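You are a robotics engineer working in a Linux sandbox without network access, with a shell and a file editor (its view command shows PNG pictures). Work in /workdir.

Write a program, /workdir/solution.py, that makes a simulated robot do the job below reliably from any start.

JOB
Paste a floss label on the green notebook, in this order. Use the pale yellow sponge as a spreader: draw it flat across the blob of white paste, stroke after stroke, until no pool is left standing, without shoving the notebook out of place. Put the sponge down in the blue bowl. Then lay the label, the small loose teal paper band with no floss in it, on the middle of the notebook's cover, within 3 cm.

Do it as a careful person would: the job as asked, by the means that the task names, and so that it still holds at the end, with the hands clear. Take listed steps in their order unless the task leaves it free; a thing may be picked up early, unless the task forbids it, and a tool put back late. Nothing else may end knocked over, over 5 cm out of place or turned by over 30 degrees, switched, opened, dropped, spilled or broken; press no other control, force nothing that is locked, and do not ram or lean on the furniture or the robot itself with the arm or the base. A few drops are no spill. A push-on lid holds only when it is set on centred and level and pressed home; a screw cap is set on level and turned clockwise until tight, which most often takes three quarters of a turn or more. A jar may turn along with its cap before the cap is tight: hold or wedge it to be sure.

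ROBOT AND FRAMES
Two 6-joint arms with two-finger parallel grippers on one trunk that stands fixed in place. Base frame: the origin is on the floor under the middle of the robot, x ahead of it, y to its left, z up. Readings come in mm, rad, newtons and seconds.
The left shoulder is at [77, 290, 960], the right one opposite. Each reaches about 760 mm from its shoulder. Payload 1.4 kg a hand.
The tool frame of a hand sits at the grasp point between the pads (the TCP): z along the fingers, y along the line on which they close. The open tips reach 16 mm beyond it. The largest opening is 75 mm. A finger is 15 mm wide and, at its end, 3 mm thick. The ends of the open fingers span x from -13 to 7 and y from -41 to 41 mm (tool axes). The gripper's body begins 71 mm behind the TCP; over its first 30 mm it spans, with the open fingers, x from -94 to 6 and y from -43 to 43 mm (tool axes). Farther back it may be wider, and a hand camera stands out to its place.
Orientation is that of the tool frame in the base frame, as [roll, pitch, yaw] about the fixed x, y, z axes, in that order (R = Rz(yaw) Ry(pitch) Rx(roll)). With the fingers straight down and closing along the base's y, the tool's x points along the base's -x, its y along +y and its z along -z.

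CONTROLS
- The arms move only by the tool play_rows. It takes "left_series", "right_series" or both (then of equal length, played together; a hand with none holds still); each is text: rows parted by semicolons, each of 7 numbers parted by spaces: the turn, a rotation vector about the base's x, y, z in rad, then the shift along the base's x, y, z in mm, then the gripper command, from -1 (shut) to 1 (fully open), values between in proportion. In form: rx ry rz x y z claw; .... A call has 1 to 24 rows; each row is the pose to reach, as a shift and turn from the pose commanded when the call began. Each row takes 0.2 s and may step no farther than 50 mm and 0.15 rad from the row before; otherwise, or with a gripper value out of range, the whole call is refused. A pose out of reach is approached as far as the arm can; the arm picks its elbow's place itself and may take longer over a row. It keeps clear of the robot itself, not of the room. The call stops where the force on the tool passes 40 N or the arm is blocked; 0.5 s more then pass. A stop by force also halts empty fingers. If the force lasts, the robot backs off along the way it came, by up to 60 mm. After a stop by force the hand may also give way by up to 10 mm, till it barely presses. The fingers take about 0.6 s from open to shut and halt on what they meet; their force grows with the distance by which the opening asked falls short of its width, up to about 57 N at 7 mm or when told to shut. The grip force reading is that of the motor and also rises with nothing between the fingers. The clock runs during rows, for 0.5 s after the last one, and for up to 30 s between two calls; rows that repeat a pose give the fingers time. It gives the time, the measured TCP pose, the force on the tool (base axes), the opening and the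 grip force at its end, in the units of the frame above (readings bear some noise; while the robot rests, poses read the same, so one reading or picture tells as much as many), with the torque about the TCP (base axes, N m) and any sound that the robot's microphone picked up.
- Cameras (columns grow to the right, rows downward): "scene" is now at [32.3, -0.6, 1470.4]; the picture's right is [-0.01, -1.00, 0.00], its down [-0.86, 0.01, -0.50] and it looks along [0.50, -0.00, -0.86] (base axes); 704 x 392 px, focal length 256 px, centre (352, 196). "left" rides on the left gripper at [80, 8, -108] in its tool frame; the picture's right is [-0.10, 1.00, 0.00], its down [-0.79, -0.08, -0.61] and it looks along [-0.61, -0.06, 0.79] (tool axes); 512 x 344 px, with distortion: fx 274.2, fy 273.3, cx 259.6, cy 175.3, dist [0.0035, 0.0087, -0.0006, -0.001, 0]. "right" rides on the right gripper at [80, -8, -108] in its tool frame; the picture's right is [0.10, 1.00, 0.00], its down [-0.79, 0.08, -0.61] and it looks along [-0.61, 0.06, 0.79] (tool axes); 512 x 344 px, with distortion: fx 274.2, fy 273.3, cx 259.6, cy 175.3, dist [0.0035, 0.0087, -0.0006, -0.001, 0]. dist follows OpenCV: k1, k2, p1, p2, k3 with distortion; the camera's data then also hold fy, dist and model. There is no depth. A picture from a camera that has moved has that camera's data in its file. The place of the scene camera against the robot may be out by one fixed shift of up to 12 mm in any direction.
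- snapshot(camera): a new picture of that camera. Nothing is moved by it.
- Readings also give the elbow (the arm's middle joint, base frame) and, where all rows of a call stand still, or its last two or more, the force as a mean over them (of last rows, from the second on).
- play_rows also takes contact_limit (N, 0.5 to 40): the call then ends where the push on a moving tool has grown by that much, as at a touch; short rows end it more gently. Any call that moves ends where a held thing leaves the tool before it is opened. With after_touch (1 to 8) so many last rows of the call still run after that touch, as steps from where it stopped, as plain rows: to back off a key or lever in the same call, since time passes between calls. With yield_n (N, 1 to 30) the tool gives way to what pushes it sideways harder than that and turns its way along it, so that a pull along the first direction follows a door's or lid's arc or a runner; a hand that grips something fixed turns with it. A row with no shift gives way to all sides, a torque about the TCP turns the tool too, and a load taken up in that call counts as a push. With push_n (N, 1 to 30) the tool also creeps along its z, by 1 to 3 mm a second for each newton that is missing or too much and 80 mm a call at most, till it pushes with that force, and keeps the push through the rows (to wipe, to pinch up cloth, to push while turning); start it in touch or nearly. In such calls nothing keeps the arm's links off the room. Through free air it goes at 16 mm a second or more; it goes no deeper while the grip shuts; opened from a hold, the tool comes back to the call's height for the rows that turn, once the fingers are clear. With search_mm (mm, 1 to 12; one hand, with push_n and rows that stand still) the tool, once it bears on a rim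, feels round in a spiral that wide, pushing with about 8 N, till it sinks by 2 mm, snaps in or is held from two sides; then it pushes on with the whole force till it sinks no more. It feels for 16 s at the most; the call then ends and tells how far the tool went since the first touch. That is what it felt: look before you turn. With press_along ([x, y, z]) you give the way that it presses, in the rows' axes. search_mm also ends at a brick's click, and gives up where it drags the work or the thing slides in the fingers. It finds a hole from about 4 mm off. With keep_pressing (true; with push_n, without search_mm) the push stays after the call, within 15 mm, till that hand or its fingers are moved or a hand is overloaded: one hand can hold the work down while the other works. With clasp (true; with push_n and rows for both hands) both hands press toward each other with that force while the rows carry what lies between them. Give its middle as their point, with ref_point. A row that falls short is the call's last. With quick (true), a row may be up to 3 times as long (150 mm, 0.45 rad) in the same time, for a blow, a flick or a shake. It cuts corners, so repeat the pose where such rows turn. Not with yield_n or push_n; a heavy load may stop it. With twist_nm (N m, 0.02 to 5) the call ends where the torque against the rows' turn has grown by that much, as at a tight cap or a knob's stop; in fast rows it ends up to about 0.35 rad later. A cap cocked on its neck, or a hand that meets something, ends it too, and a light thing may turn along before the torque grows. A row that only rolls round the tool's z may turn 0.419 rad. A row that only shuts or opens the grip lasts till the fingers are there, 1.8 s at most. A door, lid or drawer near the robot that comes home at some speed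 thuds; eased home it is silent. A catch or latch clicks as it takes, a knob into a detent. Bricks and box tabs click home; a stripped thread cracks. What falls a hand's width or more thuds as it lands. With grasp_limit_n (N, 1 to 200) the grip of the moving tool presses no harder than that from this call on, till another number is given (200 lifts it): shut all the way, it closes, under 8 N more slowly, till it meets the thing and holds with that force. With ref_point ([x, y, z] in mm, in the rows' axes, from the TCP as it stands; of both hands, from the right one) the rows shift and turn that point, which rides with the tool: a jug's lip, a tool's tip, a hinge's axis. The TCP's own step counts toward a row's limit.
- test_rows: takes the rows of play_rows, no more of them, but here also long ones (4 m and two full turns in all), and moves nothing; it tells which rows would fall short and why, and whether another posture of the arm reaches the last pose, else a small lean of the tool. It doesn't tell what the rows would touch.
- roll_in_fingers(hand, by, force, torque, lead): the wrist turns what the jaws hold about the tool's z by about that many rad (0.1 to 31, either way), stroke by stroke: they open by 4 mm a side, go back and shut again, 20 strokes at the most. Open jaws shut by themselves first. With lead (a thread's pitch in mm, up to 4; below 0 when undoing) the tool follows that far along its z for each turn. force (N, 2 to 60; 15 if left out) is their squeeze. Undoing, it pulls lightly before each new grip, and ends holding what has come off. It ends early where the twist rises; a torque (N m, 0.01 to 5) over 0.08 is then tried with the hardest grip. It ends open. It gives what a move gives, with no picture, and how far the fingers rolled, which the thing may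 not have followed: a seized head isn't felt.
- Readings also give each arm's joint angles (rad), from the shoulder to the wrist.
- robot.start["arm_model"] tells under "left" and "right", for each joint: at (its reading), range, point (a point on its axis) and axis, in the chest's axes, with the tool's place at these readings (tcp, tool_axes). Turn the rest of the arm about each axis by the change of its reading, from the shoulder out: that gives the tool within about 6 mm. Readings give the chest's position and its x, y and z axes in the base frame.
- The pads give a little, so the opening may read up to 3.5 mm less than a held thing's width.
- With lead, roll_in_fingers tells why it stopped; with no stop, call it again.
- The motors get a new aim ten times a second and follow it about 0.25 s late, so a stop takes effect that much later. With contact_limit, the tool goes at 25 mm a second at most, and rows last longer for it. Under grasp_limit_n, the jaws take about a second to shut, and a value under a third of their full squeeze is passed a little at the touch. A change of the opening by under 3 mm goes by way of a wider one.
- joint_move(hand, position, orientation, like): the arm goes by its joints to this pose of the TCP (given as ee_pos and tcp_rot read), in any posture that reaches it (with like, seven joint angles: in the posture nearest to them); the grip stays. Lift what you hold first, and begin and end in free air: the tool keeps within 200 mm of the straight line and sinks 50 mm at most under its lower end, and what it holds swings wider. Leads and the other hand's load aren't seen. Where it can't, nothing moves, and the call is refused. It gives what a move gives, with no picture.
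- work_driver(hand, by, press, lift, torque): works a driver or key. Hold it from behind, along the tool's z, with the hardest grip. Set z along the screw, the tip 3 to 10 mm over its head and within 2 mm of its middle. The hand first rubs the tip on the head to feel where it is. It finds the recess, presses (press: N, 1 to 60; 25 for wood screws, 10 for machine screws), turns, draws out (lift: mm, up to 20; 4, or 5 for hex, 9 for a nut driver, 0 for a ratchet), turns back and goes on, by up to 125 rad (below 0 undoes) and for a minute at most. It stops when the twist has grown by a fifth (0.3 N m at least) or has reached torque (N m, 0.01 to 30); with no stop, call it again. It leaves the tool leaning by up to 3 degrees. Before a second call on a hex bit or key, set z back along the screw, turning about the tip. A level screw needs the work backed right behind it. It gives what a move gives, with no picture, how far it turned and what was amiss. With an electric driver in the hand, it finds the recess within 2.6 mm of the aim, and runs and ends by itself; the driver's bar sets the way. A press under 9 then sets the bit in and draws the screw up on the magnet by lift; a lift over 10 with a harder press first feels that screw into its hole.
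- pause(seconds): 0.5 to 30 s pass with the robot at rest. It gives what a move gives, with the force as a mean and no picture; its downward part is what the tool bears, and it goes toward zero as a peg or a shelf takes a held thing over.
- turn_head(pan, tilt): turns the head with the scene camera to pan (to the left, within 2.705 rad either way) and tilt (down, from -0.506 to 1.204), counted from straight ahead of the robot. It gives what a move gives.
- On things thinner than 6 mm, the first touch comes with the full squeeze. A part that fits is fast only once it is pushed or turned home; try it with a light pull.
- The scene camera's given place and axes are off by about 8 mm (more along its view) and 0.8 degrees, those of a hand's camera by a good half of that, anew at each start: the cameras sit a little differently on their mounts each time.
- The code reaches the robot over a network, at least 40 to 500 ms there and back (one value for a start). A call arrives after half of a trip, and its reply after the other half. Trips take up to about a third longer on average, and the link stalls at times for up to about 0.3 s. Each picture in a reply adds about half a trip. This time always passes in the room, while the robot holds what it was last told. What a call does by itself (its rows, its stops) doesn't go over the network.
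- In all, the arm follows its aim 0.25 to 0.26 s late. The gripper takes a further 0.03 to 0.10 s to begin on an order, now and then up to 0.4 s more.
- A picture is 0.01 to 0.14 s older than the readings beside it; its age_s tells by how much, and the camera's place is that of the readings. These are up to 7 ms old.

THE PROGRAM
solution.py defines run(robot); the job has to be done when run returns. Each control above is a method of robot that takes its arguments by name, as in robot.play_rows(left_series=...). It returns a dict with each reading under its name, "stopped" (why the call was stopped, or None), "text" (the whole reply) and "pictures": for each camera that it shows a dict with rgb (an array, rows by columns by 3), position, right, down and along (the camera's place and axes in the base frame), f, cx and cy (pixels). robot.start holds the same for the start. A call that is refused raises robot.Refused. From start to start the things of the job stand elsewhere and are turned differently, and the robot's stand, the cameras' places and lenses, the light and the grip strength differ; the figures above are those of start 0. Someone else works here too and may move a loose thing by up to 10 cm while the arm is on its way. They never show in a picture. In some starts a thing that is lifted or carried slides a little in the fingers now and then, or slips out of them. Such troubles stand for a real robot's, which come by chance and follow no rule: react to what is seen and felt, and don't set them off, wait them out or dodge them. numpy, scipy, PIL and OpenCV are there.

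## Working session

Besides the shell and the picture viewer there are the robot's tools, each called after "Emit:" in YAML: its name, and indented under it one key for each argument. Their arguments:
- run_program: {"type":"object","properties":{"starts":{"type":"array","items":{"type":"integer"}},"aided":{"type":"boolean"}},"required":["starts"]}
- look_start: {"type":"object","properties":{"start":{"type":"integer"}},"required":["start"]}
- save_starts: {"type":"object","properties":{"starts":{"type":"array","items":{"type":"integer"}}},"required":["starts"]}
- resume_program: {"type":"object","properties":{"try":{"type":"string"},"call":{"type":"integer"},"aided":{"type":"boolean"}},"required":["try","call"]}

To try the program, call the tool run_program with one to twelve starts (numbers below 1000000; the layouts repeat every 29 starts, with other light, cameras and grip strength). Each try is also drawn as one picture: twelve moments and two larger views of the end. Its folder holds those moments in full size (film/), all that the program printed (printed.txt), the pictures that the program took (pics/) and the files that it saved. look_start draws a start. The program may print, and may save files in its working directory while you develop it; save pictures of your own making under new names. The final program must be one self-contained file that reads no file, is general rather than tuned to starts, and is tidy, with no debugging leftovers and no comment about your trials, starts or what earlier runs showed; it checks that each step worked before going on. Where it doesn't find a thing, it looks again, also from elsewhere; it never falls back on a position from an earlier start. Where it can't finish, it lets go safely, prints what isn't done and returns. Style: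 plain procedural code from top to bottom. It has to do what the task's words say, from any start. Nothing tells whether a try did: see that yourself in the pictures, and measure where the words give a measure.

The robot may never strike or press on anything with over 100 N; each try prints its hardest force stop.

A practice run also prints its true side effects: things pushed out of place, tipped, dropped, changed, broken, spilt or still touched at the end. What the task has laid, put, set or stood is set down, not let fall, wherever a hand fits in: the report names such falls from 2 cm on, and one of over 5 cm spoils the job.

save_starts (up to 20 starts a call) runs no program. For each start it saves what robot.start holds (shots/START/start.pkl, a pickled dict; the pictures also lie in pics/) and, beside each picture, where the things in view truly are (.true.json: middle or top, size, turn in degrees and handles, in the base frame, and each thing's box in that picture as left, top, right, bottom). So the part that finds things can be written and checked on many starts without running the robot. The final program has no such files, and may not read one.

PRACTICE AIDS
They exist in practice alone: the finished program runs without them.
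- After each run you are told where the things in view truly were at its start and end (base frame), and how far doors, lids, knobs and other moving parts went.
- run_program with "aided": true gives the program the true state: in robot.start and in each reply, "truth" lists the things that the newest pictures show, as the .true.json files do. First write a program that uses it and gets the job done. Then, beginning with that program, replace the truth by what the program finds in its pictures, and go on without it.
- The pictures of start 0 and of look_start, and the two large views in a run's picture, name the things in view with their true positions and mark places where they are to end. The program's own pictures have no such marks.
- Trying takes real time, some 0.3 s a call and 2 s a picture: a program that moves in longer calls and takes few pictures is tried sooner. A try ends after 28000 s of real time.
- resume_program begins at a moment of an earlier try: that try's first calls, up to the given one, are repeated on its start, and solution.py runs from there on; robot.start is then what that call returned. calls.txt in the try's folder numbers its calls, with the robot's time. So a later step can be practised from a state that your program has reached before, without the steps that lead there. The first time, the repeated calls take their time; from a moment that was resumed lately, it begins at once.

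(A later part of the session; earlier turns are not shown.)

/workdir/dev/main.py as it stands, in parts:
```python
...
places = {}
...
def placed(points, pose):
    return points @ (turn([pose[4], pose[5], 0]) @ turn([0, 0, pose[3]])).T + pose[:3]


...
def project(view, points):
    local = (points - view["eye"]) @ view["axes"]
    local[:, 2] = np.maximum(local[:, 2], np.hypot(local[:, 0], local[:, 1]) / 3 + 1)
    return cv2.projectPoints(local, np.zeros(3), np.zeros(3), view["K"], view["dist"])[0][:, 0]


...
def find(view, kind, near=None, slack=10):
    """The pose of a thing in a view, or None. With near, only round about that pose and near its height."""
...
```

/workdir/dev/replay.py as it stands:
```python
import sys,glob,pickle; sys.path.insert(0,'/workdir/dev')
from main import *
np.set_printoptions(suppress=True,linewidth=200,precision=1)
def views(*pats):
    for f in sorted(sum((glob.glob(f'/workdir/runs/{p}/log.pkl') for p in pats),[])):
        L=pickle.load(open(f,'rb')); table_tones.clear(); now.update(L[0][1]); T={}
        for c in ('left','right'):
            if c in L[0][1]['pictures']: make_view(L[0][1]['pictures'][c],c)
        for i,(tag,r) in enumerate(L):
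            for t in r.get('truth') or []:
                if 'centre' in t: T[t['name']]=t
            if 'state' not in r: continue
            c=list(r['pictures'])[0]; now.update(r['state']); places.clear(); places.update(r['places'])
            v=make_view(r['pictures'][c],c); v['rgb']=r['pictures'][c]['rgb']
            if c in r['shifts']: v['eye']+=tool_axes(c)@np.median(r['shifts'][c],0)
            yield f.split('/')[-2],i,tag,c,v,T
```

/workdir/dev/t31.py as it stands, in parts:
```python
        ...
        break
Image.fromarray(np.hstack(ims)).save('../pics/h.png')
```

Emit:
run_program:
  starts: [0,20,2,9,24]
  aided: true

```text
start 0: the program ran to its end; ended at 270 s after 159 calls; force stops 0; side effects: none; picture: runs/025_start0/film.png
truly, at the start (base frame, mm): dabbing sponge middle [485.0, -141.0, 774.0]; water bowl top [563.0, -369.0, 765.0], turned 86.0 degrees; pattern notebook middle [540.0, 50.0, 766.0], turned 0.0 degrees; water bowl middle [563.0, -369.0, 788.0], turned 86.0 degrees
truly, at the end (base frame, mm): dabbing sponge middle [568.0, -371.0, 779.0]; water bowl top [563.0, -369.0, 765.0], turned 86.0 degrees; pattern notebook middle [540.0, 50.0, 766.0], turned 0.0 degrees; water bowl middle [563.0, -369.0, 788.0], turned 86.0 degrees
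truly, parts that move: winder chuck turns from 0 (shut) to 360 (open) degrees: 0 at the start, 0 to 0 on the way, 0 at the end; winder crank turns from 0 (shut) to 360 (open) degrees: 0 at the start, 0 to 0 on the way, 0 at the end; die slide slides from 0 (shut) to 80 (open) mm: 0 at the start, 0 to 0 on the way, 0 at the end
Trying to put the sponge in the bowl: pretend it slipped
Done: the label lies 0 mm from the middle of the cover.

start 20: the program ran to its end; ended at 205 s after 154 calls; force stops 0; side effects: none; picture: runs/025_start20/film.png
truly, at the start (base frame, mm): dabbing sponge middle [457.0, -75.0, 774.0]; water bowl top [484.0, -349.0, 765.0], turned 106.0 degrees; empty skein band middle [484.0, 304.0, 763.0], turned -102.0 degrees; pattern notebook middle [490.0, 100.0, 766.0], turned 0.0 degrees; water bowl middle [484.0, -349.0, 788.0], turned 106.0 degrees; floss cone middle [665.0, -270.0, 824.0], turned -90.0 degrees; practice hoop middle [690.0, -98.0, 765.0], turned -70.0 degrees
truly, at the end (base frame, mm): dabbing sponge middle [489.0, -349.0, 779.0]; water bowl top [484.0, -349.0, 765.0], turned 106.0 degrees; empty skein band middle [484.0, 304.0, 763.0], turned -102.0 degrees; pattern notebook middle [490.0, 100.0, 766.0], turned 0.0 degrees; water bowl middle [484.0, -349.0, 788.0], turned 106.0 degrees; winder crank middle [634.0, -480.0, 823.0], turned to 0.0 degrees (shut 0.0, open 360.0)
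truly, parts that move: winder crank turns from 0 (shut) to 360 (open) degrees: 0 at the start, 0 to 0 on the way, 0 at the end; winder chuck turns from 0 (shut) to 360 (open) degrees: 0 at the start, 0 to 0 on the way, 0 at the end
Trying to put the sponge in the bowl: pretend it slipped
Done: the label lies 0 mm from the middle of the cover.

start 2: the program ran to its end; ended at 255 s after 172 calls; force stops 0; side effects: none; picture: runs/025_start2/film.png
truly, at the start (base frame, mm): dabbing sponge middle [412.0, -122.0, 774.0]; empty skein band middle [419.0, 325.0, 763.0], turned 45.0 degrees; pattern notebook middle [540.0, 50.0, 766.0], turned 0.0 degrees; water bowl middle [588.0, -386.0, 788.0], turned -98.0 degrees; floss cone middle [715.0, -320.0, 824.0], turned -90.0 degrees; practice hoop middle [740.0, -148.0, 765.0], turned -70.0 degrees
truly, at the end (base frame, mm): dabbing sponge middle [595.0, -383.0, 780.0]; water bowl top [588.0, -386.0, 765.0], turned -98.0 degrees; empty skein band middle [419.0, 325.0, 763.0], turned 45.0 degrees; pattern notebook middle [540.0, 50.0, 766.0], turned 0.0 degrees; water bowl middle [588.0, -386.0, 788.0], turned -98.0 degrees
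truly, parts that move: winder chuck turns from 0 (shut) to 360 (open) degrees: 0 at the start, 0 to 0 on the way, 0 at the end; hoop thumb screw turns from -360 (shut) to 360 (open) degrees: -0 at the start, -0 to -0 on the way, -0 at the end; winder crank turns from 0 (shut) to 360 (open) degrees: 0 at the start, 0 to 0 on the way, 0 at the end
Trying to put the sponge in the bowl: pretend it slipped
Done: the label lies 0 mm from the middle of the cover.

start 9: the program ran to its end; ended at 250 s after 155 calls; force stops 0; side effects: none; picture: runs/025_start9/film.png
truly, at the start (base frame, mm): dabbing sponge middle [367.0, -119.0, 774.0]; water bowl top [428.0, -388.0, 765.0], turned 7.0 degrees; empty skein band middle [465.0, 315.0, 763.0], turned 10.0 degrees; pattern notebook middle [490.0, 50.0, 766.0], turned 0.0 degrees; water bowl middle [428.0, -388.0, 788.0], turned 7.0 degrees; practice hoop middle [690.0, -148.0, 765.0], turned -70.0 degrees; floss cone middle [665.0, -320.0, 824.0], turned -90.0 degrees
truly, at the end (base frame, mm): dabbing sponge middle [433.0, -388.0, 779.0]; water bowl top [428.0, -388.0, 765.0], turned 7.0 degrees; pattern notebook middle [490.0, 50.0, 766.0], turned 0.0 degrees; water bowl middle [428.0, -388.0, 788.0], turned 7.0 degrees; winder crank middle [634.0, -530.0, 823.0], turned to 0.0 degrees (shut 0.0, open 360.0)
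truly, parts that move: winder crank turns from 0 (shut) to 360 (open) degrees: 0 at the start, 0 to 0 on the way, 0 at the end; winder chuck turns from 0 (shut) to 360 (open) degrees: 0 at the start, 0 to 0 on the way, 0 at the end
Trying to put the sponge in the bowl: pretend it slipped
Done: the label lies 0 mm from the middle of the cover.

start 24: the program ran to its end; ended at 280 s after 161 calls; force stops 0; side effects: none; picture: runs/025_start24/film.png
truly, at the start (base frame, mm): dabbing sponge middle [445.0, -170.0, 774.0]; water bowl top [547.0, -357.0, 765.0], turned 179.0 degrees; empty skein band middle [392.0, 236.0, 763.0], turned 33.0 degrees; pattern notebook middle [490.0, 50.0, 766.0], turned 0.0 degrees; water bowl middle [547.0, -357.0, 788.0], turned 179.0 degrees; winder crank middle [634.0, -530.0, 823.0], turned to 0.0 degrees (shut 0.0, open 360.0)
truly, at the end (base frame, mm): dabbing sponge middle [555.0, -356.0, 779.0]; water bowl top [547.0, -357.0, 765.0], turned 179.0 degrees; empty skein band middle [392.0, 236.0, 763.0], turned 33.0 degrees; pattern notebook middle [490.0, 50.0, 766.0], turned 0.0 degrees; water bowl middle [547.0, -357.0, 788.0], turned 179.0 degrees; winder crank middle [634.0, -530.0, 823.0], turned to 0.0 degrees (shut 0.0, open 360.0)
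truly, parts that move: winder crank turns from 0 (shut) to 360 (open) degrees: 0 at the start, 0 to 0 on the way, 0 at the end; winder chuck turns from 0 (shut) to 360 (open) degrees: 0 at the start, 0 to 0 on the way, 0 at the end; practice hoop screw turns from -360 (shut) to 0 (open) degrees: 0 at the start, 0 to 0 on the way, 0 at the end
Trying to put the sponge in the bowl: pretend it slipped
Done: the label lies 0 mm from the middle of the cover.
```

View /workdir/runs/025_start0/film.png

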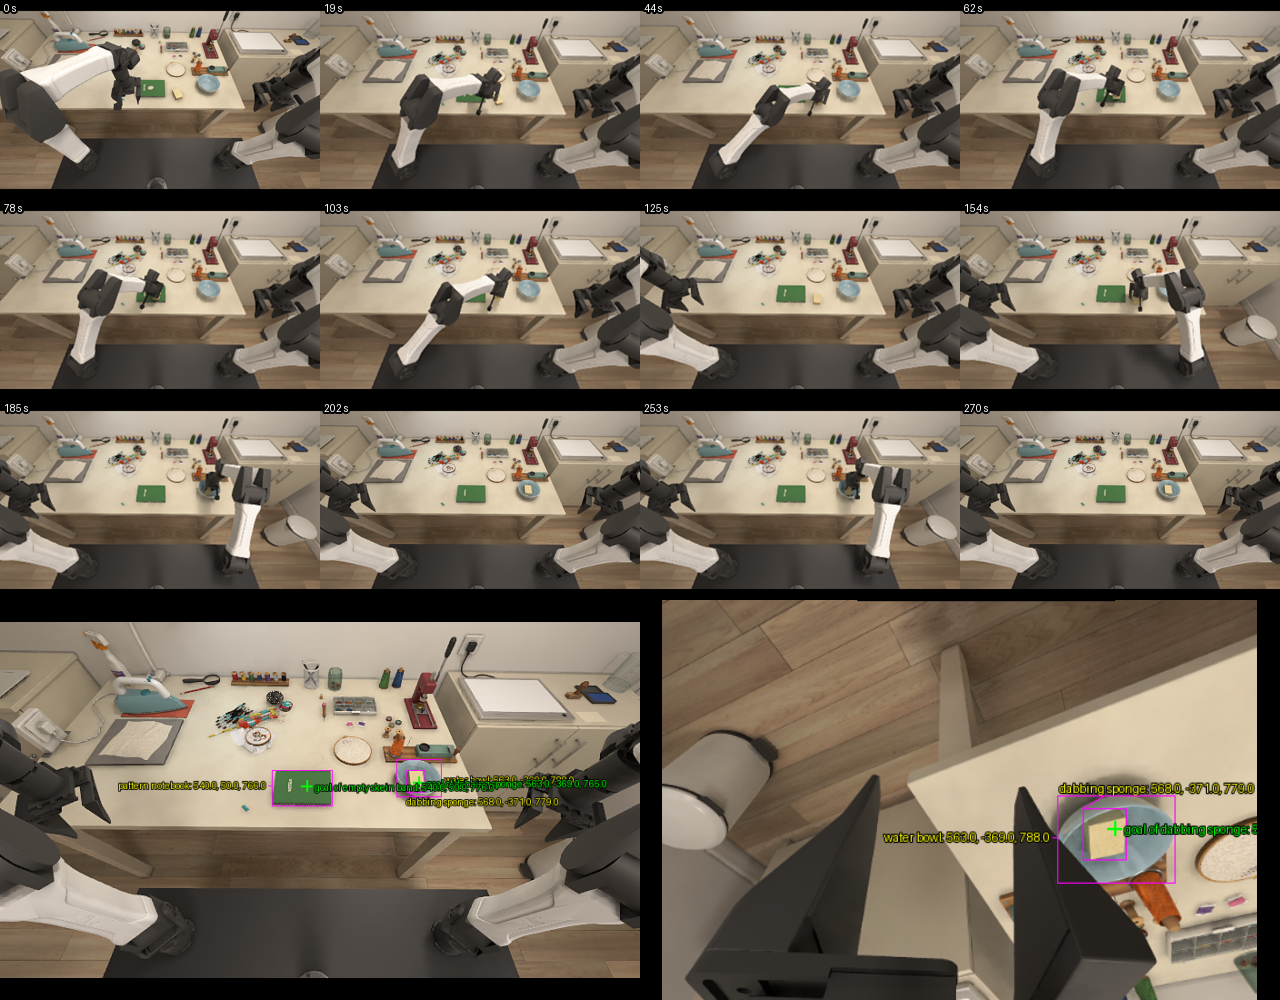

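```bash
cd /workdir; python - <<'EOF'
import pickle,glob,numpy as np
G=[]
for f in sorted(glob.glob('runs/02[0235]*/log.pkl')+glob.glob('runs/01[79]*/log.pkl')):
    L=pickle.load(open(f,'rb'))
    for i,(tag,r) in enumerate(L):
        if r.get('kw',{}).get('grasp_limit_n')==5:
            h='left' if 'left_series' in r['kw'] else 'right'; q=L[i+1][1]; G.append((q[h+'_finger_gap'],q[h+'_gripper_force'],f[5:-8]))
G.sort(); print(len(G),G[:4],G[-4:])
EOF
```

```text
52 [(26.3, 2.9, '019_start23'), (34.6, 3.7, '017_start17'), (36.1, 3.5, '020_start24'), (36.6, 3.7, '019_start16')] [(40.8, 3.0, '017_start7'), (40.8, 3.0, '023_start5'), (40.8, 3.0, '025_start24'), (41.0, 2.7, '025_start20')]
```

```bash
cd /workdir/dev; grep -c "find_pool" ../runs/02[0235]*/out.txt | awk -F: '{print $2}' | sort | uniq -c; python - <<'EOF'
from replay import *
from PIL import Image
ims=[];last={}
for run,i,tag,c,v,T in views('020*','023*'):
    if 'hover' in tag and 'spread' in tag: last.setdefault(run,[]).append((i,v,places['notebook'].copy()))
for run,L in last.items():
    i,v,nb=L[-1]
    nb=find(v,'notebook',nb)
    gx,gy=np.meshgrid(np.arange(-110,110,.8),np.arange(-80,80,.8))
    px=project(v,placed(np.c_[gx.ravel(),gy.ravel(),np.full(gx.size,12)],nb)).astype(np.float32).reshape(*gx.shape,2)
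    im=cv2.remap(v['rgb'],px[...,0],px[...,1],cv2.INTER_LINEAR); cv2.putText(im,run[2:],(2,12),0,.45,(255,0,0)); ims.append(im)
Image.fromarray(np.vstack([np.hstack(ims[k:k+4]) for k in range(0,16,4)])).save('../pics/h.png')
EOF
```

```text
     25 2
```

View /workdir/pics/h.png

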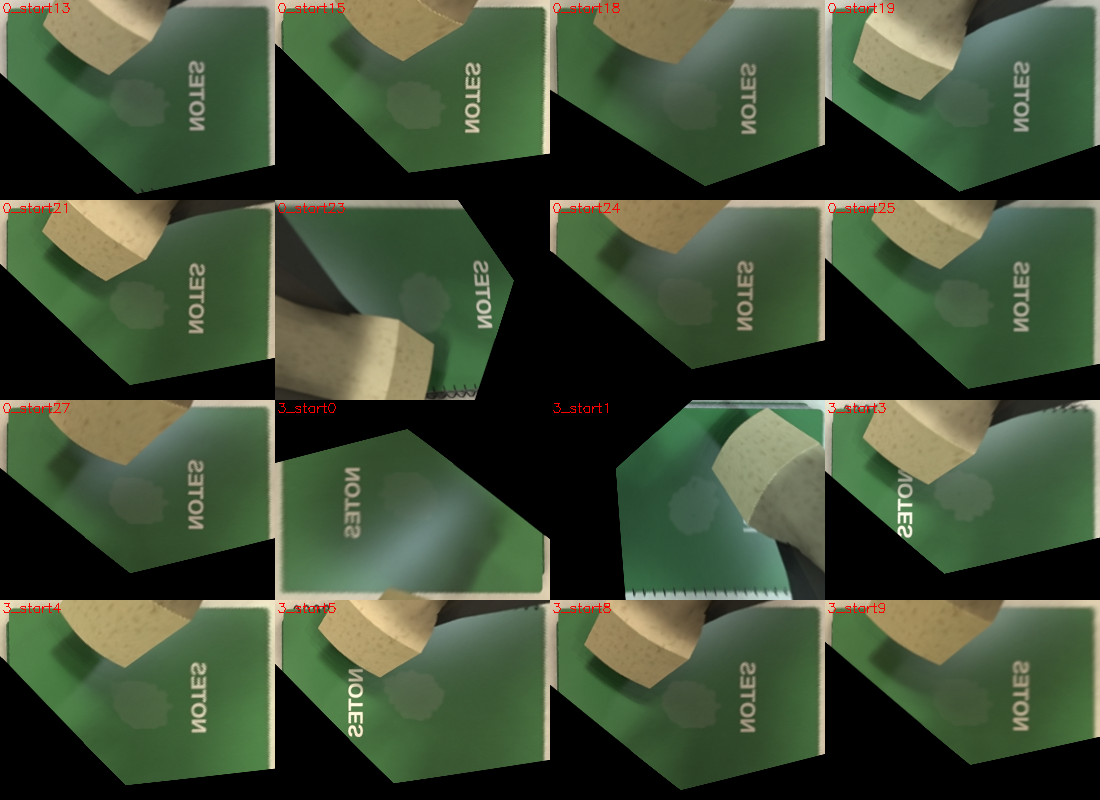

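```bash
cd /workdir; wc -l dev/main.py; sed -n 1,360p dev/main.py
```

```text
680 dev/main.py
"""Spread the paste on the notebook with the sponge, put the sponge in the bowl, lay the label on the cover.

Lengths are in mm and angles in rad, in the base frame. A thing's pose is x, y, z of the middle of its
underside, its yaw and two tilts. A hand is steered by the point between its fingertips, by its heading
(the way its camera faces) and by its lean (how far the fingers point that way from straight down).
"""
import cv2
import numpy as np
from scipy import ndimage
from scipy.optimize import least_squares
from scipy.spatial.transform import Rotation

TABLE = 760.0
SIZES = {"sponge": (70, 47, 28), "label": (26, 12, 5), "notebook": (210, 148, 12), "bowl": (152, 152, 56)}
OPENING = {"sponge": 75, "label": 44}
RELEASE = {"sponge": 62, "label": 30}
SQUEEZE = {"sponge": 5, "label": 6}
TIP_HEIGHT = {"sponge": 8, "label": 0}
TIP = np.array([6.0, 0.0, 16.0])
CAMERA = np.array([80.0, 0.0, -108.0])
FLIP = np.diag([-1.0, 1.0, -1.0])
UP = np.array([0.0, 0.0, 1.0])
JOINTS = [0, 1, 3, 4, 5, 6]
OUTLOOKS = (("scene", 0, 1.0), ("scene", 0.4, 0.9), ("scene", -0.4, 0.9), ("scene", 0, 1.15),
            ("right", 0.5, 0.4), ("left", 0, 0.4), ("right", 0.2, 0.05), ("left", -0.2, 0.05),
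            ("right", -0.1, 0.4), ("left", -0.6, 0.4))
BENDS = (0.9, 0.45)
MAX_LEAN = 0.7
FULL_REACH = 625
STROKE = 45
CARRY = 32

now = {}
aims = {}
claw = {}
places = {}
loads = {}
dropped = set()
table_tones = {}
camera_shifts = {}


# Geometry

def turn(rotation_vector):
    return cv2.Rodrigues(np.asarray(rotation_vector, float))[0]


def wrap(angle, period=2 * np.pi):
    return (angle + period / 2) % period - period / 2


def ahead(heading):
    return np.array([np.cos(heading), np.sin(heading), 0.0])


def apart(a, b):
    return np.hypot(a[0] - b[0], a[1] - b[1])


def attitude(heading, lean, roll=0.0):
    return Rotation.from_euler("ZYX", [heading, -lean, roll]).as_matrix() @ FLIP


def placed(points, pose):
    return points @ (turn([pose[4], pose[5], 0]) @ turn([0, 0, pose[3]])).T + pose[:3]


# The arms

def tool_axes(hand):
    return Rotation.from_euler("xyz", now[hand + "_tcp_rot"]).as_matrix()


def tip(hand):
    return now[hand + "_ee_pos"] + tool_axes(hand) @ TIP


def hand_pose(hand):
    """The fingertips' place with the heading, lean and roll, as they are read. Aims have the same form."""
    heading, pitch, roll = Rotation.from_matrix(tool_axes(hand) @ FLIP).as_euler("ZYX")
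    return np.r_[tip(hand), heading, -pitch, roll]


def pivot(hand):
    return np.add(now["arm_model"][hand]["point"][0], now["chest position"]) * [1, 1, 0]


def bearing(hand, point):
    return np.arctan2(point[1] - pivot(hand)[1], point[0] - pivot(hand)[0])


def forward_kinematics(hand, joints):
    model = now["arm_model"][hand]
    rotation, shift = np.eye(3), np.array(now["chest position"], float)
    axes, points = [], []
    for i in JOINTS:
        axis, point = np.array(model["axis"][i]), np.array(model["point"][i])
        axes.append(rotation @ axis)
        points.append(rotation @ point + shift)
        step = turn(axis * (joints[i] - model["at"][i]))
        shift, rotation = shift + rotation @ (point - step @ point), rotation @ step
    tcp = rotation @ model["tcp"] + shift
    jacobian = np.vstack([np.cross(axes, tcp - np.array(points)).T, np.transpose(axes)])
    return tcp, rotation @ np.transpose(model["tool_axes"]), jacobian


def reachable(hand, point, heading, lean, bend=BENDS[0]):
    """Whether the fingertips get there with every joint short of its stop and the elbow bent at least so far."""
    low, high = np.transpose(now["arm_model"][hand]["range"]) + [[0.08], [-0.08]]
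    low[3] = bend
    axes = attitude(heading, lean)
    weights = np.array([1, 1, 1, 300, 300, 300])
    joints = np.array([bearing(hand, point), 0.7, 0, 1.4, 0.9, 1.57, -wrap(heading - bearing(hand, point))])
    for _ in range(30):
        joints = np.clip(joints, low, high)
        tcp, tool, jacobian = forward_kinematics(hand, joints)
        error = np.r_[point - axes @ TIP - tcp, Rotation.from_matrix(axes @ tool.T).as_rotvec()] * weights
        if np.linalg.norm(error) < 0.5:
            return True
        jacobian = jacobian * weights[:, None]
        step = np.linalg.solve(jacobian.T @ jacobian + 100 * np.eye(6), jacobian.T @ error)
        joints[JOINTS] += step * min(1, 0.5 / np.abs(step).max())
    return False


def least_lean(hand, point, lean):
    """The least lean, from the given one on, with which the hand reaches a point while it faces outward."""
    options = [(tilt, BENDS[0]) for tilt in np.arange(lean, MAX_LEAN, 0.03)] + [(MAX_LEAN, BENDS[1])]
    for tilt, bend in options:
        if reachable(hand, point, bearing(hand, point), tilt, bend):
            return tilt
    raise RuntimeError(f"a place is out of the {hand} hand's reach")


def play(robot, hand, path, **options):
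    """Move a hand's aim along a path. The hand itself trails its aim and presses the harder the farther it does."""
    base_axes = attitude(*aims[hand][3:])
    rows = []
    for aim in path:
        axes = attitude(*aim[3:])
        shift = aim[:3] - aims[hand][:3] - (axes - base_axes) @ TIP
        rows.append([*Rotation.from_matrix(axes @ base_axes.T).as_rotvec(), *shift, claw[hand]])
    series = ";".join(" ".join(f"{value:.5f}" for value in row) for row in rows)
    now.update(robot.play_rows(**{hand + "_series": series}, **options))
    aims[hand] = hand_pose(hand) if now["stopped"] else path[-1]
    if hand in loads and now[hand + "_finger_gap"] < 2:
        kind = loads.pop(hand)["kind"]
        dropped.add(kind)
        raise RuntimeError(f"the {kind} slipped out of the fingers")


def set_gap(robot, hand, gap, **options):
    claw[hand] = gap / 37.5 - 1
    play(robot, hand, [aims[hand]] * 3, **options)


def set_height(robot, hand, height):
    goal = np.r_[aims[hand][:2], height, aims[hand][3:]]
    play(robot, hand, np.linspace(aims[hand], goal, 3 + int(abs(height - aims[hand][2]) / 10))[1:])


def glide(robot, hand, goal, heading, lean, pace=25):
    """One move round the shoulder, with reach, height and attitude changing evenly, by pace mm a row."""
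    aim = aims[hand]
    start = np.array([bearing(hand, aim), apart(aim, pivot(hand)), aim[2], wrap(aim[3] - bearing(hand, aim)), *aim[4:]])
    end = np.array([bearing(hand, goal), apart(goal, pivot(hand)), goal[2], wrap(heading - bearing(hand, goal)), lean, 0])
    change = end - start
    swing = abs(change[0] + change[3]) + abs(change[4]) + abs(change[5])
    count = int(max(np.linalg.norm(goal - aim[:3]) / pace, swing / 0.12)) + 1
    path = [np.r_[pivot(hand) + reach * ahead(way) + height * UP, way + twist, tilt, roll]
            for way, reach, height, twist, tilt, roll in np.linspace(start, end, count + 1)[1:]]
    for first in range(0, count, 24):
        play(robot, hand, path[first:first + 24])
        if now["stopped"]:
            break


def go(robot, hand, goal, heading, lean):
    """Glide through free air, and once more if the hand ends farther off than its soft joints explain."""
    for _ in range(2):
        glide(robot, hand, goal, heading, lean)
        if np.linalg.norm(tip(hand) - goal) < 32:
            return
        aims[hand] = hand_pose(hand)
    raise RuntimeError(f"the {hand} hand did not get where it was sent")


def rise(robot, hand, height):
    """Straight up to a height, or back along the fingers where the arm does not reach that."""
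    heading, lean = aims[hand][3:5]
    gain = height - aims[hand][2]
    if gain > 0:
        goal = aims[hand][:3] + gain * UP
        if not reachable(hand, goal, heading, lean):
            goal -= gain * np.tan(lean) * ahead(heading)
        go(robot, hand, goal, heading, lean)


def park(robot, hand):
    side = 1 if hand == "left" else -1
    goal = np.array([245.0, 480 * side, 995])
    if np.linalg.norm(tip(hand) - goal) > 40:
        rise(robot, hand, TABLE + 95)
        go(robot, hand, goal, 0.5 * side, 0)


def touch_down(robot, hand, spot, heading, lean):
    """Sink onto a spot in short steps until the hand stays behind its aim; returns the fingertips' height."""
    glide(robot, hand, spot + 12 * UP, heading, lean, pace=10)
    while aims[hand][2] > spot[2] - 45:
        before = tip(hand)[2]
        set_height(robot, hand, aims[hand][2] - 4)
        level = tip(hand)[2]
        push = level - aims[hand][2] - apart(spot, pivot(hand)) / 42  # the lag beyond what friction makes
        if (push > 0 and before - level < 2.5) or push > 20:
            return level
    raise RuntimeError(f"the {hand} hand felt nothing under it")


# Seeing

def sight_lines(view, pixels):
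    flat = cv2.undistortPoints(np.asarray(pixels, float).reshape(-1, 1, 2), view["K"], view["dist"])[:, 0]
    lines = np.c_[flat, np.ones(len(flat))] @ view["axes"].T
    return lines / np.linalg.norm(lines, axis=1, keepdims=True)


def on_plane(view, pixels, z):
    lines = sight_lines(view, pixels)
    return view["eye"] + lines * ((z - view["eye"][2]) / np.minimum(lines[:, 2:], -1e-3))


def project(view, points):
    local = (points - view["eye"]) @ view["axes"]
    local[:, 2] = np.maximum(local[:, 2], np.hypot(local[:, 0], local[:, 1]) / 3 + 1)
    return cv2.projectPoints(local, np.zeros(3), np.zeros(3), view["K"], view["dist"])[0][:, 0]


def make_view(picture, camera):
    """A picture's camera and its colour masks. Colours count relative to the bare table, so the light drops out."""
    left, _, right = np.linalg.svd(np.transpose([picture["right"], picture["down"], picture["along"]]))
    view = {"axes": left @ right, "eye": np.array(picture["position"], float),
            "dist": np.array(picture.get("dist", np.zeros(5)), float),
            "K": np.array([[picture["f"], 0, picture["cx"]],
                           [0, picture.get("fy", picture["f"]), picture["cy"]], [0, 0, 1.0]])}
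    rgb = picture["rgb"]
    log = np.log(cv2.GaussianBlur(rgb.astype(np.float32), (0, 0), 0.7) + 8)
    tones = np.dstack([log[..., 1] - log[..., 0], log[..., 1] - log[..., 2], log.mean(2)])
    rows, cols = np.mgrid[2:rgb.shape[0]:4, 2:rgb.shape[1]:4].reshape(2, -1)
    ground, sample = on_plane(view, np.c_[cols, rows], TABLE), tones[rows, cols]
    bare = (np.abs(ground[:, 0] - 505) < 255) & (np.abs(ground[:, 1]) < 600) & (rgb[rows, cols].max(1) < 252)
    bare &= (np.abs(sample[:, 0]) < 0.16) & (np.abs(sample[:, 1] - 0.13) < 0.18)
    if bare.sum() < 50:
        bare[:] = True
    bare &= sample[:, 2] > np.percentile(sample[bare, 2], 95) - 0.4
    table_tones.setdefault(camera, []).append(np.median(sample[bare], 0))
    green, yellow, light = np.moveaxis(tones - np.median(table_tones[camera], 0), 2, 0)
    view["sponge"] = ((yellow + green > 0.06) & (yellow - green > 0.04) & (yellow + 0.06 * light > 0.065)
                      & (green > -0.1) & (green < 0.16) & (light > -1.3))
    view["sponge"] |= (rgb[..., :2].min(2) > 251) & (yellow > 0.025) & (yellow + green > 0.04)  # where it is overexposed
    view["notebook"] = (green > 0.14) & (yellow > 0.3 * green) & (yellow < 1.5 * green) & (light > -1.9)
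    view["bowl"] = (green - yellow > 0.19) & (yellow < -0.08) & (green > 0.08) & (green < 0.36) & (light > -1.1)
    view["label"] = (green > 0.22) & (yellow < 0.2 * green) & (yellow > -0.5 * green)
    view["gleam"] = (green > 0.07) & ~view["notebook"]
    view["vivid"] = green > 0.31
    view["white"] = (np.abs(green) < 0.11) & (yellow < 0.07) & (light > -0.9)
    view["tones"] = (green, yellow, light); view["ref"] = np.median(sample[bare], 0), bare.sum()  # DEV
    fingers = np.clip(np.percentile(light, 10) + 0.4, -1.15, -0.75)
    view["dark"] = (light < fingers) & (green > -0.07) & (green < 0.14) & (np.abs(yellow + 0.03) < 0.13)
    return view


def locate_camera(view, hand):
    """Note how far a hand's camera sits off its given place, going by where it shows the two open fingertips."""
    axes = tool_axes(hand)
    tips = tip(hand) + np.outer([-1, 1], axes[:, 1]) * (now[hand + "_finger_gap"] / 2 + 1.5)
    patches = ndimage.label(view["dark"])[0]
    gripper = np.argwhere(view["dark"] & np.isin(patches, patches[-20]))[:, ::-1]
    found = []
    for expected in project(view, tips):
        finger = gripper[np.all(np.abs(gripper - expected) < 40, axis=1)]
        if len(finger) < 20:
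            return
        found.append(finger[finger[:, 1] <= finger[:, 1].min() + 2].mean(0) - [0, 1.5])
    fit = least_squares(lambda shift: np.r_[(project(view, tips - axes @ shift) - found).ravel(), shift / 4], np.zeros(3))
    if np.abs(fit.fun[:4]).max() < 3 and np.linalg.norm(fit.x) < 20:
        camera_shifts.setdefault(hand, []).append(fit.x)


def look(robot, camera, fingers_free=False):
    if camera in aims and now[camera + "_joint angles"][3] < 0.8:
        now.update(robot.pause(seconds=1.5))  # a nearly stretched arm sways for a moment
    view = make_view(robot.snapshot(camera=camera)["pictures"][camera], camera)
    if fingers_free:
        locate_camera(view, camera)
    if camera in camera_shifts:
        view["eye"] += tool_axes(camera) @ np.median(camera_shifts[camera], axis=0)
    return view


def body_of(kind):
    """The corners of what shows in a thing's colour: the bowl's rim, the notebook's cover, or else a box."""
    length, width, height = SIZES[kind]
    if kind == "bowl":
        return np.array([length / 2 * ahead(angle) + height * UP for angle in np.arange(40) * np.pi / 20])
    levels = (height,) if kind == "notebook" else (0, height)
    return np.array([[x * length / 2, y * width / 2, z] for x in (-1, 1) for y in (-1, 1) for z in levels])


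def beyond_outline(view, corners, lines):
    """By how many pixels each line of sight passes outside a convex body (below zero: inside)."""
    spokes = corners - view["eye"]
    flat = spokes[:, :2] / np.minimum(spokes[:, 2:], -1)
    ring = spokes[cv2.convexHull(flat.astype(np.float32), returnPoints=False)[:, 0]]
    normals = np.cross(ring, np.roll(ring, -1, axis=0))
    normals /= np.linalg.norm(normals, axis=1, keepdims=True) + 1e-9
    normals *= -np.sign(normals @ spokes.mean(0))[:, None]
    return (lines @ normals.T).max(1) * view["K"][0, 0]


def some_pixels(mask, count):
    pixels = np.argwhere(mask)[:, ::-1]
    return pixels[np.linspace(0, len(pixels) - 1, min(count, len(pixels))).astype(int)]


def fit_body(view, kind, patch, guesses, expected, slack):
    """The pose whose outline runs along a patch's edge, and how well the two then cover each other (0 to 1).

    Where the patch is cut off, the thing may reach on unseen; what that leaves open stays as expected.
    """
    body = body_of(kind)
    hidden = view["dark"] if kind == "sponge" else view["dark"] | view["sponge"]
    shown = whole = ndimage.binary_fill_holes(patch)
    if kind == "notebook":  # paste, lettering and gleams eat into the cover's patch
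        hidden = hidden | ndimage.binary_opening(view["gleam"], np.ones((5, 5)))
        corners = cv2.convexHull(cv2.findNonZero(patch.astype(np.uint8)))
        whole = cv2.fillConvexPoly(np.zeros(patch.shape, np.uint8), corners, 1) > 0
    cut_off = ndimage.binary_dilation(hidden, iterations=3, border_value=1)
    away, size = ndimage.distance_transform_edt(~whole), np.sqrt(whole.sum())
    edge = some_pixels(whole & ~ndimage.binary_erosion(whole), 200)
    clear = some_pixels((away > 3) & (away < size / 4 + 5) & ~cut_off & ~view[kind], 200)
    lines = sight_lines(view, np.vstack([edge, clear]))
    open_end = (cut_off | ~ndimage.binary_dilation(patch, iterations=2))[edge[:, 1], edge[:, 0]]
    low = np.r_[np.where(open_end, 0, -np.inf), np.full(len(clear), -np.inf)]
    high = np.r_[np.full(len(edge), np.inf), np.zeros(len(clear))]

    def misfit(values, blur):
        pose, bleed = values[:6], values[6]
        gap = np.clip(beyond_outline(view, placed(body, pose), lines) - bleed, low, high)
        gap = np.sign(gap) * np.sqrt(64 * np.log1p((gap / blur) ** 2) / len(edge))
        return np.r_[gap, (pose[:3] - expected[:3]) / [40, 40, slack], pose[4:] / 0.04, bleed]

    def refine(values, blur):
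        return least_squares(misfit, values, args=(blur,), x_scale=[3, 3, 3, 0.1, 0.03, 0.03, 1], max_nfev=25, ftol=1e-3)

    fits = [refine(refine([*guess, 0, 0, 0], 6).x, 2) for guess in guesses]
    best = min(fits, key=lambda fit: fit.cost).x
    cols, rows = some_pixels(~hidden & (away < size), 5000).T
    inside = beyond_outline(view, placed(body, best), sight_lines(view, np.c_[cols, rows])) < best[6] + 0.5
```

```bash
cd /workdir; sed -n '361,$p' dev/main.py; cat dev/mk.sh; cat dev/o.sh
```

```text
    return best[:6], (inside & shown[rows, cols]).sum() / max(1, (inside | shown[rows, cols]).sum())


def loose_band(view, patch):
    """Whether a teal patch is vivid and has the table, the cover or the fingers round it, as no part of a thing has."""
    ring = ndimage.binary_dilation(patch, iterations=7) & ~ndimage.binary_dilation(patch, iterations=3)
    return view["vivid"][patch].mean() > 0.2 and (view["white"] | view["notebook"] | view["dark"])[ring].mean() > 0.6


def find(view, kind, near=None, slack=10):
    """The pose of a thing in a view, or None. With near, only round about that pose and near its height."""
    mask = ndimage.binary_opening(view[kind], np.ones((2, 2)))
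    patches = ndimage.label(mask | ndimage.binary_closing(mask, iterations=2))[0]
    length, _, height = SIZES[kind]
    level = TABLE if near is None else near[2]
    best, best_match = None, 0.65 if near is None and kind != "label" else 0.45
    for index in 1 + np.argsort(-np.bincount(patches.ravel())[1:])[:40]:
        patch = patches == index
        points = on_plane(view, np.argwhere(patch)[:, ::-1], level + 0.8 * height)
        x, y, _ = np.median(points, axis=0)
        _, span, angle = cv2.minAreaRect(points[:, :2].astype(np.float32))
        if not (220 < x < 690 and abs(y) < 580 and 0.4 * length < max(span) < 2 * length + 60):
            continue
        if (near is not None and apart((x, y), near) > 170) or (kind == "label" and not loose_band(view, patch)):
            continue
        guesses = [[x, y, level, yaw] for yaw in np.radians(angle + np.array([0, 45, 90, 135]))]
        guesses = guesses[:1 if kind == "bowl" else 4] + ([] if near is None else [near[:4]])
        pose, match = fit_body(view, kind, patch, guesses, guesses[-1], slack)
        if match > best_match:
            best, best_match = pose, match
    return best


def outlook(robot, camera, way, tilt):
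    """A view of the table from the head, or from a hand that is raised over it for that."""
    if camera == "scene":
        now.update(robot.turn_head(pan=way, tilt=tilt))
        return look(robot, camera)
    claw[camera] = 1.0
    go(robot, camera, pivot(camera) + 230 * ahead(way) + (TABLE + 190) * UP, way, tilt)
    view = look(robot, camera, fingers_free=True)
    park(robot, camera)
    return view


def survey(robot, kinds):
    """With both arms out of the way, look from one outlook after another until all these things are found."""
    for hand in ("left", "right"):
        park(robot, hand)
    missing = set(kinds)
    for camera, way, tilt in OUTLOOKS:
        view = outlook(robot, camera, way, tilt)
        seen = {kind: pose for kind in kinds if (pose := find(view, kind)) is not None}
        if missing & seen.keys():
            places.update(seen)
            missing -= seen.keys()
            for kind in seen.keys() & OPENING.keys():
                if "notebook" in places and on_cover(places[kind]):
                    places[kind][2] = cover_middle()[2]
                    sight(robot, view, kind, slack=2)
        if not missing:
            return
    raise RuntimeError("cannot find the " + " or the ".join(sorted(missing)))


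def sight(robot, view, kind, slack=10):
    """Renew a thing's place from a hand's view, or by the head if it has gone from there; returns how far it moved."""
    before = places[kind]
    pose = find(view, kind, before, slack)
    if pose is None:
        pose = find(look(robot, "scene"), kind, before)
        if pose is None or apart(pose, before) < 35:
            raise RuntimeError(f"lost sight of the {kind}")
    places[kind] = pose
    return apart(pose, before)


def find_pool(view):
    """The middle of the white paste that stands on the cover, or None. The lettering lies farther out."""
    disc = [[x, y, SIZES["notebook"][2]] for x in range(-30, 31) for y in range(-30, 31) if np.hypot(x, y) < 30]
    points = placed(np.array(disc), places["notebook"])
    white = ndimage.map_coordinates(view["white"], project(view, points).T[::-1], order=0)
    return points[white].mean(0) if white.sum() > 12 else None


# Picking up and setting down

def on_cover(pose):
    along, across, _ = turn([0, 0, -places["notebook"][3]]) @ (pose[:3] - places["notebook"][:3])
    return abs(along) < SIZES["notebook"][0] / 2 and abs(across) < SIZES["notebook"][1] / 2


def grip_spot(kind, heading):
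    return places[kind][:3] - 3 * ahead(heading)


def grip_attitude(hand, kind, lean):
    """A heading along the thing and a lean near the wished one, within reach and with the camera clear of the bowl."""
    pose = places[kind]
    options = [(abs(skew) + abs(tilt - lean) + 0.1 * abs(wrap(heading - aims[hand][3])) - bend, heading, tilt, bend)
               for bend in BENDS for skew in np.radians([0, 10, -10, 20, -20, 30, -30, 40, -40])
               for heading in (pose[3] + skew, pose[3] + skew + np.pi)
               for tilt in (min(lean, 0.63), *np.radians([8, 14, 20, 26, 31, 36]))]
    for _, heading, tilt, bend in sorted(options):
        spot, axes = grip_spot(kind, heading), attitude(heading, tilt)
        camera = spot + axes @ (CAMERA - TIP)
        if apart(camera, places["bowl"]) < 115 and camera[2] < spot[2] + SIZES["bowl"][2] + 32:
            continue
        if all(reachable(hand, spot - back * axes[:, 2], heading, tilt, bend) for back in (0, 60)):
            return heading, tilt
    raise RuntimeError(f"the {kind} is out of reach")


def straddle(robot, hand, kind, lean):
    """Bring the open fingertips down on both sides of a thing; returns the height at which they touch."""
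    opening, close, slack, allowance = OPENING[kind], False, 10, 7 + SIZES[kind][2] / 3
    for _ in range(10):
        claw[hand] = opening / 37.5 - 1
        heading, tilt = grip_attitude(hand, kind, lean)
        spot, fingers = grip_spot(kind, heading), attitude(heading, tilt)[:, 2]
        backs = [SIZES[kind][2] + 30] if close else [110, 85, 60]
        back = next((b for b in backs if reachable(hand, spot - b * fingers, heading, tilt)), backs[-1])
        go(robot, hand, spot - back * fingers, heading, tilt)
        yaw = places[kind][3]
        moved = sight(robot, look(robot, hand, fingers_free=not close), kind, slack)
        steady = moved < 10 and abs(wrap(places[kind][3] - yaw, np.pi)) < 0.2
        if not (close and steady):
            close = moved < 35
            if not close:
                rise(robot, hand, TABLE + 90)
            continue
        level = touch_down(robot, hand, grip_spot(kind, heading), heading, tilt)
        set_height(robot, hand, level)
        if level < places[kind][2] + allowance:
            places[kind][2], slack = level, 2
            sight(robot, look(robot, hand), kind, slack)
            along, across, _ = turn([0, 0, -heading]) @ (grip_spot(kind, heading) - tip(hand))
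            if abs(along) < SIZES[kind][0] / 12 + 3.5 and abs(across) < 11:
                return level
        else:  # a finger stands on something, or the height was misjudged
            opening, allowance = max(24, opening - 10) if kind == "label" else opening, allowance + 3
        rise(robot, hand, level + SIZES[kind][2] + 30)
    raise RuntimeError(f"could not get the fingers round the {kind}")


def pick_up(robot, hand, kind, lean):
    dropped.discard(kind)
    for least in (0.62, 0.25):  # a thing that tips up between the fingers is let go and taken anew
        height = straddle(robot, hand, kind, lean) + TIP_HEIGHT[kind]
        while tip(hand)[2] < height - 2 and aims[hand][2] < height + 15:
            set_height(robot, hand, aims[hand][2] + 3)
        set_height(robot, hand, height)
        set_gap(robot, hand, 0, grasp_limit_n=SQUEEZE[kind])
        set_gap(robot, hand, 0)
        if least < now[hand + "_finger_gap"] / SIZES[kind][1] < 1.7:
            loads[hand] = {"kind": kind, "origin": aims[hand], "lean": aims[hand][4]}
            rise(robot, hand, height + CARRY + 10)
            return
        set_gap(robot, hand, OPENING[kind])
        rise(robot, hand, height + SIZES[kind][2] + 35)
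    raise RuntimeError(f"the fingers did not close on the {kind}")


def set_down(robot, hand, spot, heading, lean):
    """Lower the load until it rests, take the push off, open, and lift the fingers clear."""
    level = touch_down(robot, hand, spot, heading, lean)
    set_height(robot, hand, level)
    if level > spot[2] + 20:
        raise RuntimeError(f"the {loads[hand]['kind']} met something on its way down")
    kind = loads.pop(hand)["kind"]
    set_gap(robot, hand, RELEASE[kind])
    rise(robot, hand, level + SIZES[kind][2] + 35)


def withdraw(robot):
    """Put back whatever the hands hold and take them out of the way."""
    for hand in ("left", "right"):
        try:
            if hand in loads:
                origin = loads[hand]["origin"]
                rise(robot, hand, origin[2] + CARRY + 10)
                go(robot, hand, np.r_[origin[:2], aims[hand][2]], *origin[3:5])
                set_down(robot, hand, origin[:3], *origin[3:5])
            park(robot, hand)
        except (RuntimeError, robot.Refused) as trouble:
            print("While clearing the hands:", trouble)


# The job

def cover_middle():
    return places["notebook"][:3] + SIZES["notebook"][2] * UP


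def hover_at_cover(robot, hand, aside):
    """Hold the load low over the cover, to one side of its middle, until two looks agree on where that is."""
    for _ in range(5):
        middle = cover_middle()
        goal = pivot(hand) + apart(middle, pivot(hand)) * ahead(bearing(hand, middle) + aside / apart(middle, pivot(hand)))
        goal[2] = middle[2] + CARRY + TIP_HEIGHT[loads[hand]["kind"]]
        go(robot, hand, goal, bearing(hand, goal), least_lean(hand, goal, loads[hand]["lean"]))
        view = look(robot, hand)
        if sight(robot, view, "notebook") < 12:
            return view
    raise RuntimeError("the notebook's place stays unsure")


def sponge_offset(view, hand):
    """From the fingertips to the middle of the held sponge's underside: along the heading, across it and up."""
    usual = np.array([3.0, 0, -TIP_HEIGHT["sponge"]])
    pose = find(view, "sponge", np.r_[tip(hand) + usual[2] * UP, aims[hand][3]])
    if pose is None or apart(pose, tip(hand)) > 30:
        return usual
    return turn([0, 0, -aims[hand][3]]) @ (pose[:3] - tip(hand))


def spread_paste(robot):
    if not loads:
        survey(robot, ("notebook", "sponge", "bowl"))
        hand = "right" if apart(places["notebook"], pivot("right")) < FULL_REACH else "left"
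        pick_up(robot, hand, "sponge", least_lean(hand, cover_middle() + (CARRY + TIP_HEIGHT["sponge"]) * UP, 0.35))
    hand, = loads
    rounds = 0
    for _ in range(6):
        for aside in (-70, 70) if rounds else (-70,):  # a gleam on the cover shows from one side only
            view = hover_at_cover(robot, hand, aside)
            pool = find_pool(view)
            if pool is None and rounds:
                return
        target = cover_middle() if pool is None else pool
        target = target - turn([0, 0, bearing(hand, target)]) @ sponge_offset(view, hand)
        way, reach = bearing(hand, target), apart(target, pivot(hand))
        ends = (way + STROKE / reach, way - STROKE / reach)
        spot = pivot(hand) + reach * ahead(ends[1]) + target[2] * UP
        lean = least_lean(hand, spot, loads[hand]["lean"])
        level = touch_down(robot, hand, spot, ends[1], lean)
        height = level - 3 * (rounds + 1)
        set_height(robot, hand, height)
        if sight(robot, look(robot, hand), "notebook") < 15:
            for end in ends * 3:
                glide(robot, hand, pivot(hand) + reach * ahead(end) + height * UP, end, lean, pace=10)
            rounds += 1
        rise(robot, hand, level + CARRY)
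    raise RuntimeError("a pool of paste is still standing")


def sponge_in_bowl(robot):
    survey(robot, ("notebook", "sponge", "bowl"))
    return apart(places["sponge"], places["bowl"]) < 45


def stow_sponge(robot):
    hand = "right"
    if hand not in loads:
        withdraw(robot)
        if sponge_in_bowl(robot) and "sponge" not in dropped:
            return
        pick_up(robot, hand, "sponge", 0.35)
    height = TABLE + SIZES["bowl"][2] + TIP_HEIGHT["sponge"] + 25
    rise(robot, hand, height)
    aside = 80
    for _ in range(6):
        bowl = places["bowl"]
        goal = np.r_[bowl[:2], height] + aside * ahead(bearing(hand, bowl) + np.pi / 2)
        lean = least_lean(hand, goal, min(loads[hand]["lean"], 0.5))
        go(robot, hand, goal, bearing(hand, goal), lean)
        view = look(robot, hand)
        if sight(robot, view, "bowl") < 15 and aside == 0:
            break
        aside = 0
    else:
        raise RuntimeError("the bowl's place stays unsure")
    heading = bearing(hand, places["bowl"])
    floor = places["bowl"][:3] + 7 * UP
    set_down(robot, hand, floor - turn([0, 0, heading]) @ sponge_offset(view, hand), heading, lean)
    if not sponge_in_bowl(robot):
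        raise RuntimeError("the sponge does not lie in the bowl")


def label_on_middle(robot):
    survey(robot, ("notebook", "label"))
    return apart(places["label"], places["notebook"]) < 22


def lay_label(robot):
    if not loads:
        if label_on_middle(robot) and "label" not in dropped:
            return
        hand = min(aims, key=lambda side: max(apart(places[kind], pivot(side)) for kind in ("label", "notebook")))
        pick_up(robot, hand, "label", least_lean(hand, cover_middle() + CARRY * UP, 0.3))
    hand, = loads
    hover_at_cover(robot, hand, 0)
    heading = bearing(hand, cover_middle())
    spot = cover_middle() - 3 * ahead(heading)
    set_down(robot, hand, spot, heading, least_lean(hand, spot, loads[hand]["lean"]))
    if not label_on_middle(robot):
        raise RuntimeError("the label does not lie on the middle of the cover")


def run(robot):
    for memory in (now, places, loads, dropped, table_tones, camera_shifts):
        memory.clear()
    now.update(robot.start)
    for hand in ("left", "right"):
        aims[hand], claw[hand] = hand_pose(hand), 1.0
        locate_camera(make_view(now["pictures"][hand], hand), hand)
    steps = [("spread the paste", spread_paste), ("put the sponge in the bowl", stow_sponge),
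             ("lay the label on the cover", lay_label)]
    for index, (name, step) in enumerate(steps):
        for _ in range(12):
            try:
                step(robot)
                break
            except (RuntimeError, robot.Refused) as trouble:
                print(f"Trying to {name}: {trouble}")
                withdraw(robot)
        else:
            print("Not done:", "; ".join(name for name, _ in steps[index:]))
            return
    print(f"Done: the label lies {apart(places['label'], places['notebook']):.0f} mm from the middle of the cover.")
cd /workdir; cat dev/main.py dev/wrap.py > solution.py; python -m py_compile solution.py
cut -c1-170 /workdir/runs/$1/out.txt | sed 's/touch_down/td/g; s/spread_paste/sp/g; s/straddle/st/; s/<fetch_sponge[<a-z_]*//; s/hover_at_cover/hov/; s/  */ /g; s/snapshot {.camera.: /snap /; s/ *\[ */[/g; s/ *\]/]/g; s/\.\([] ]\)/\1/g; s/set_height/sh/; s/\.0\([],]\)/\1/g; s/<pick_up[<a-z_]*//'
```

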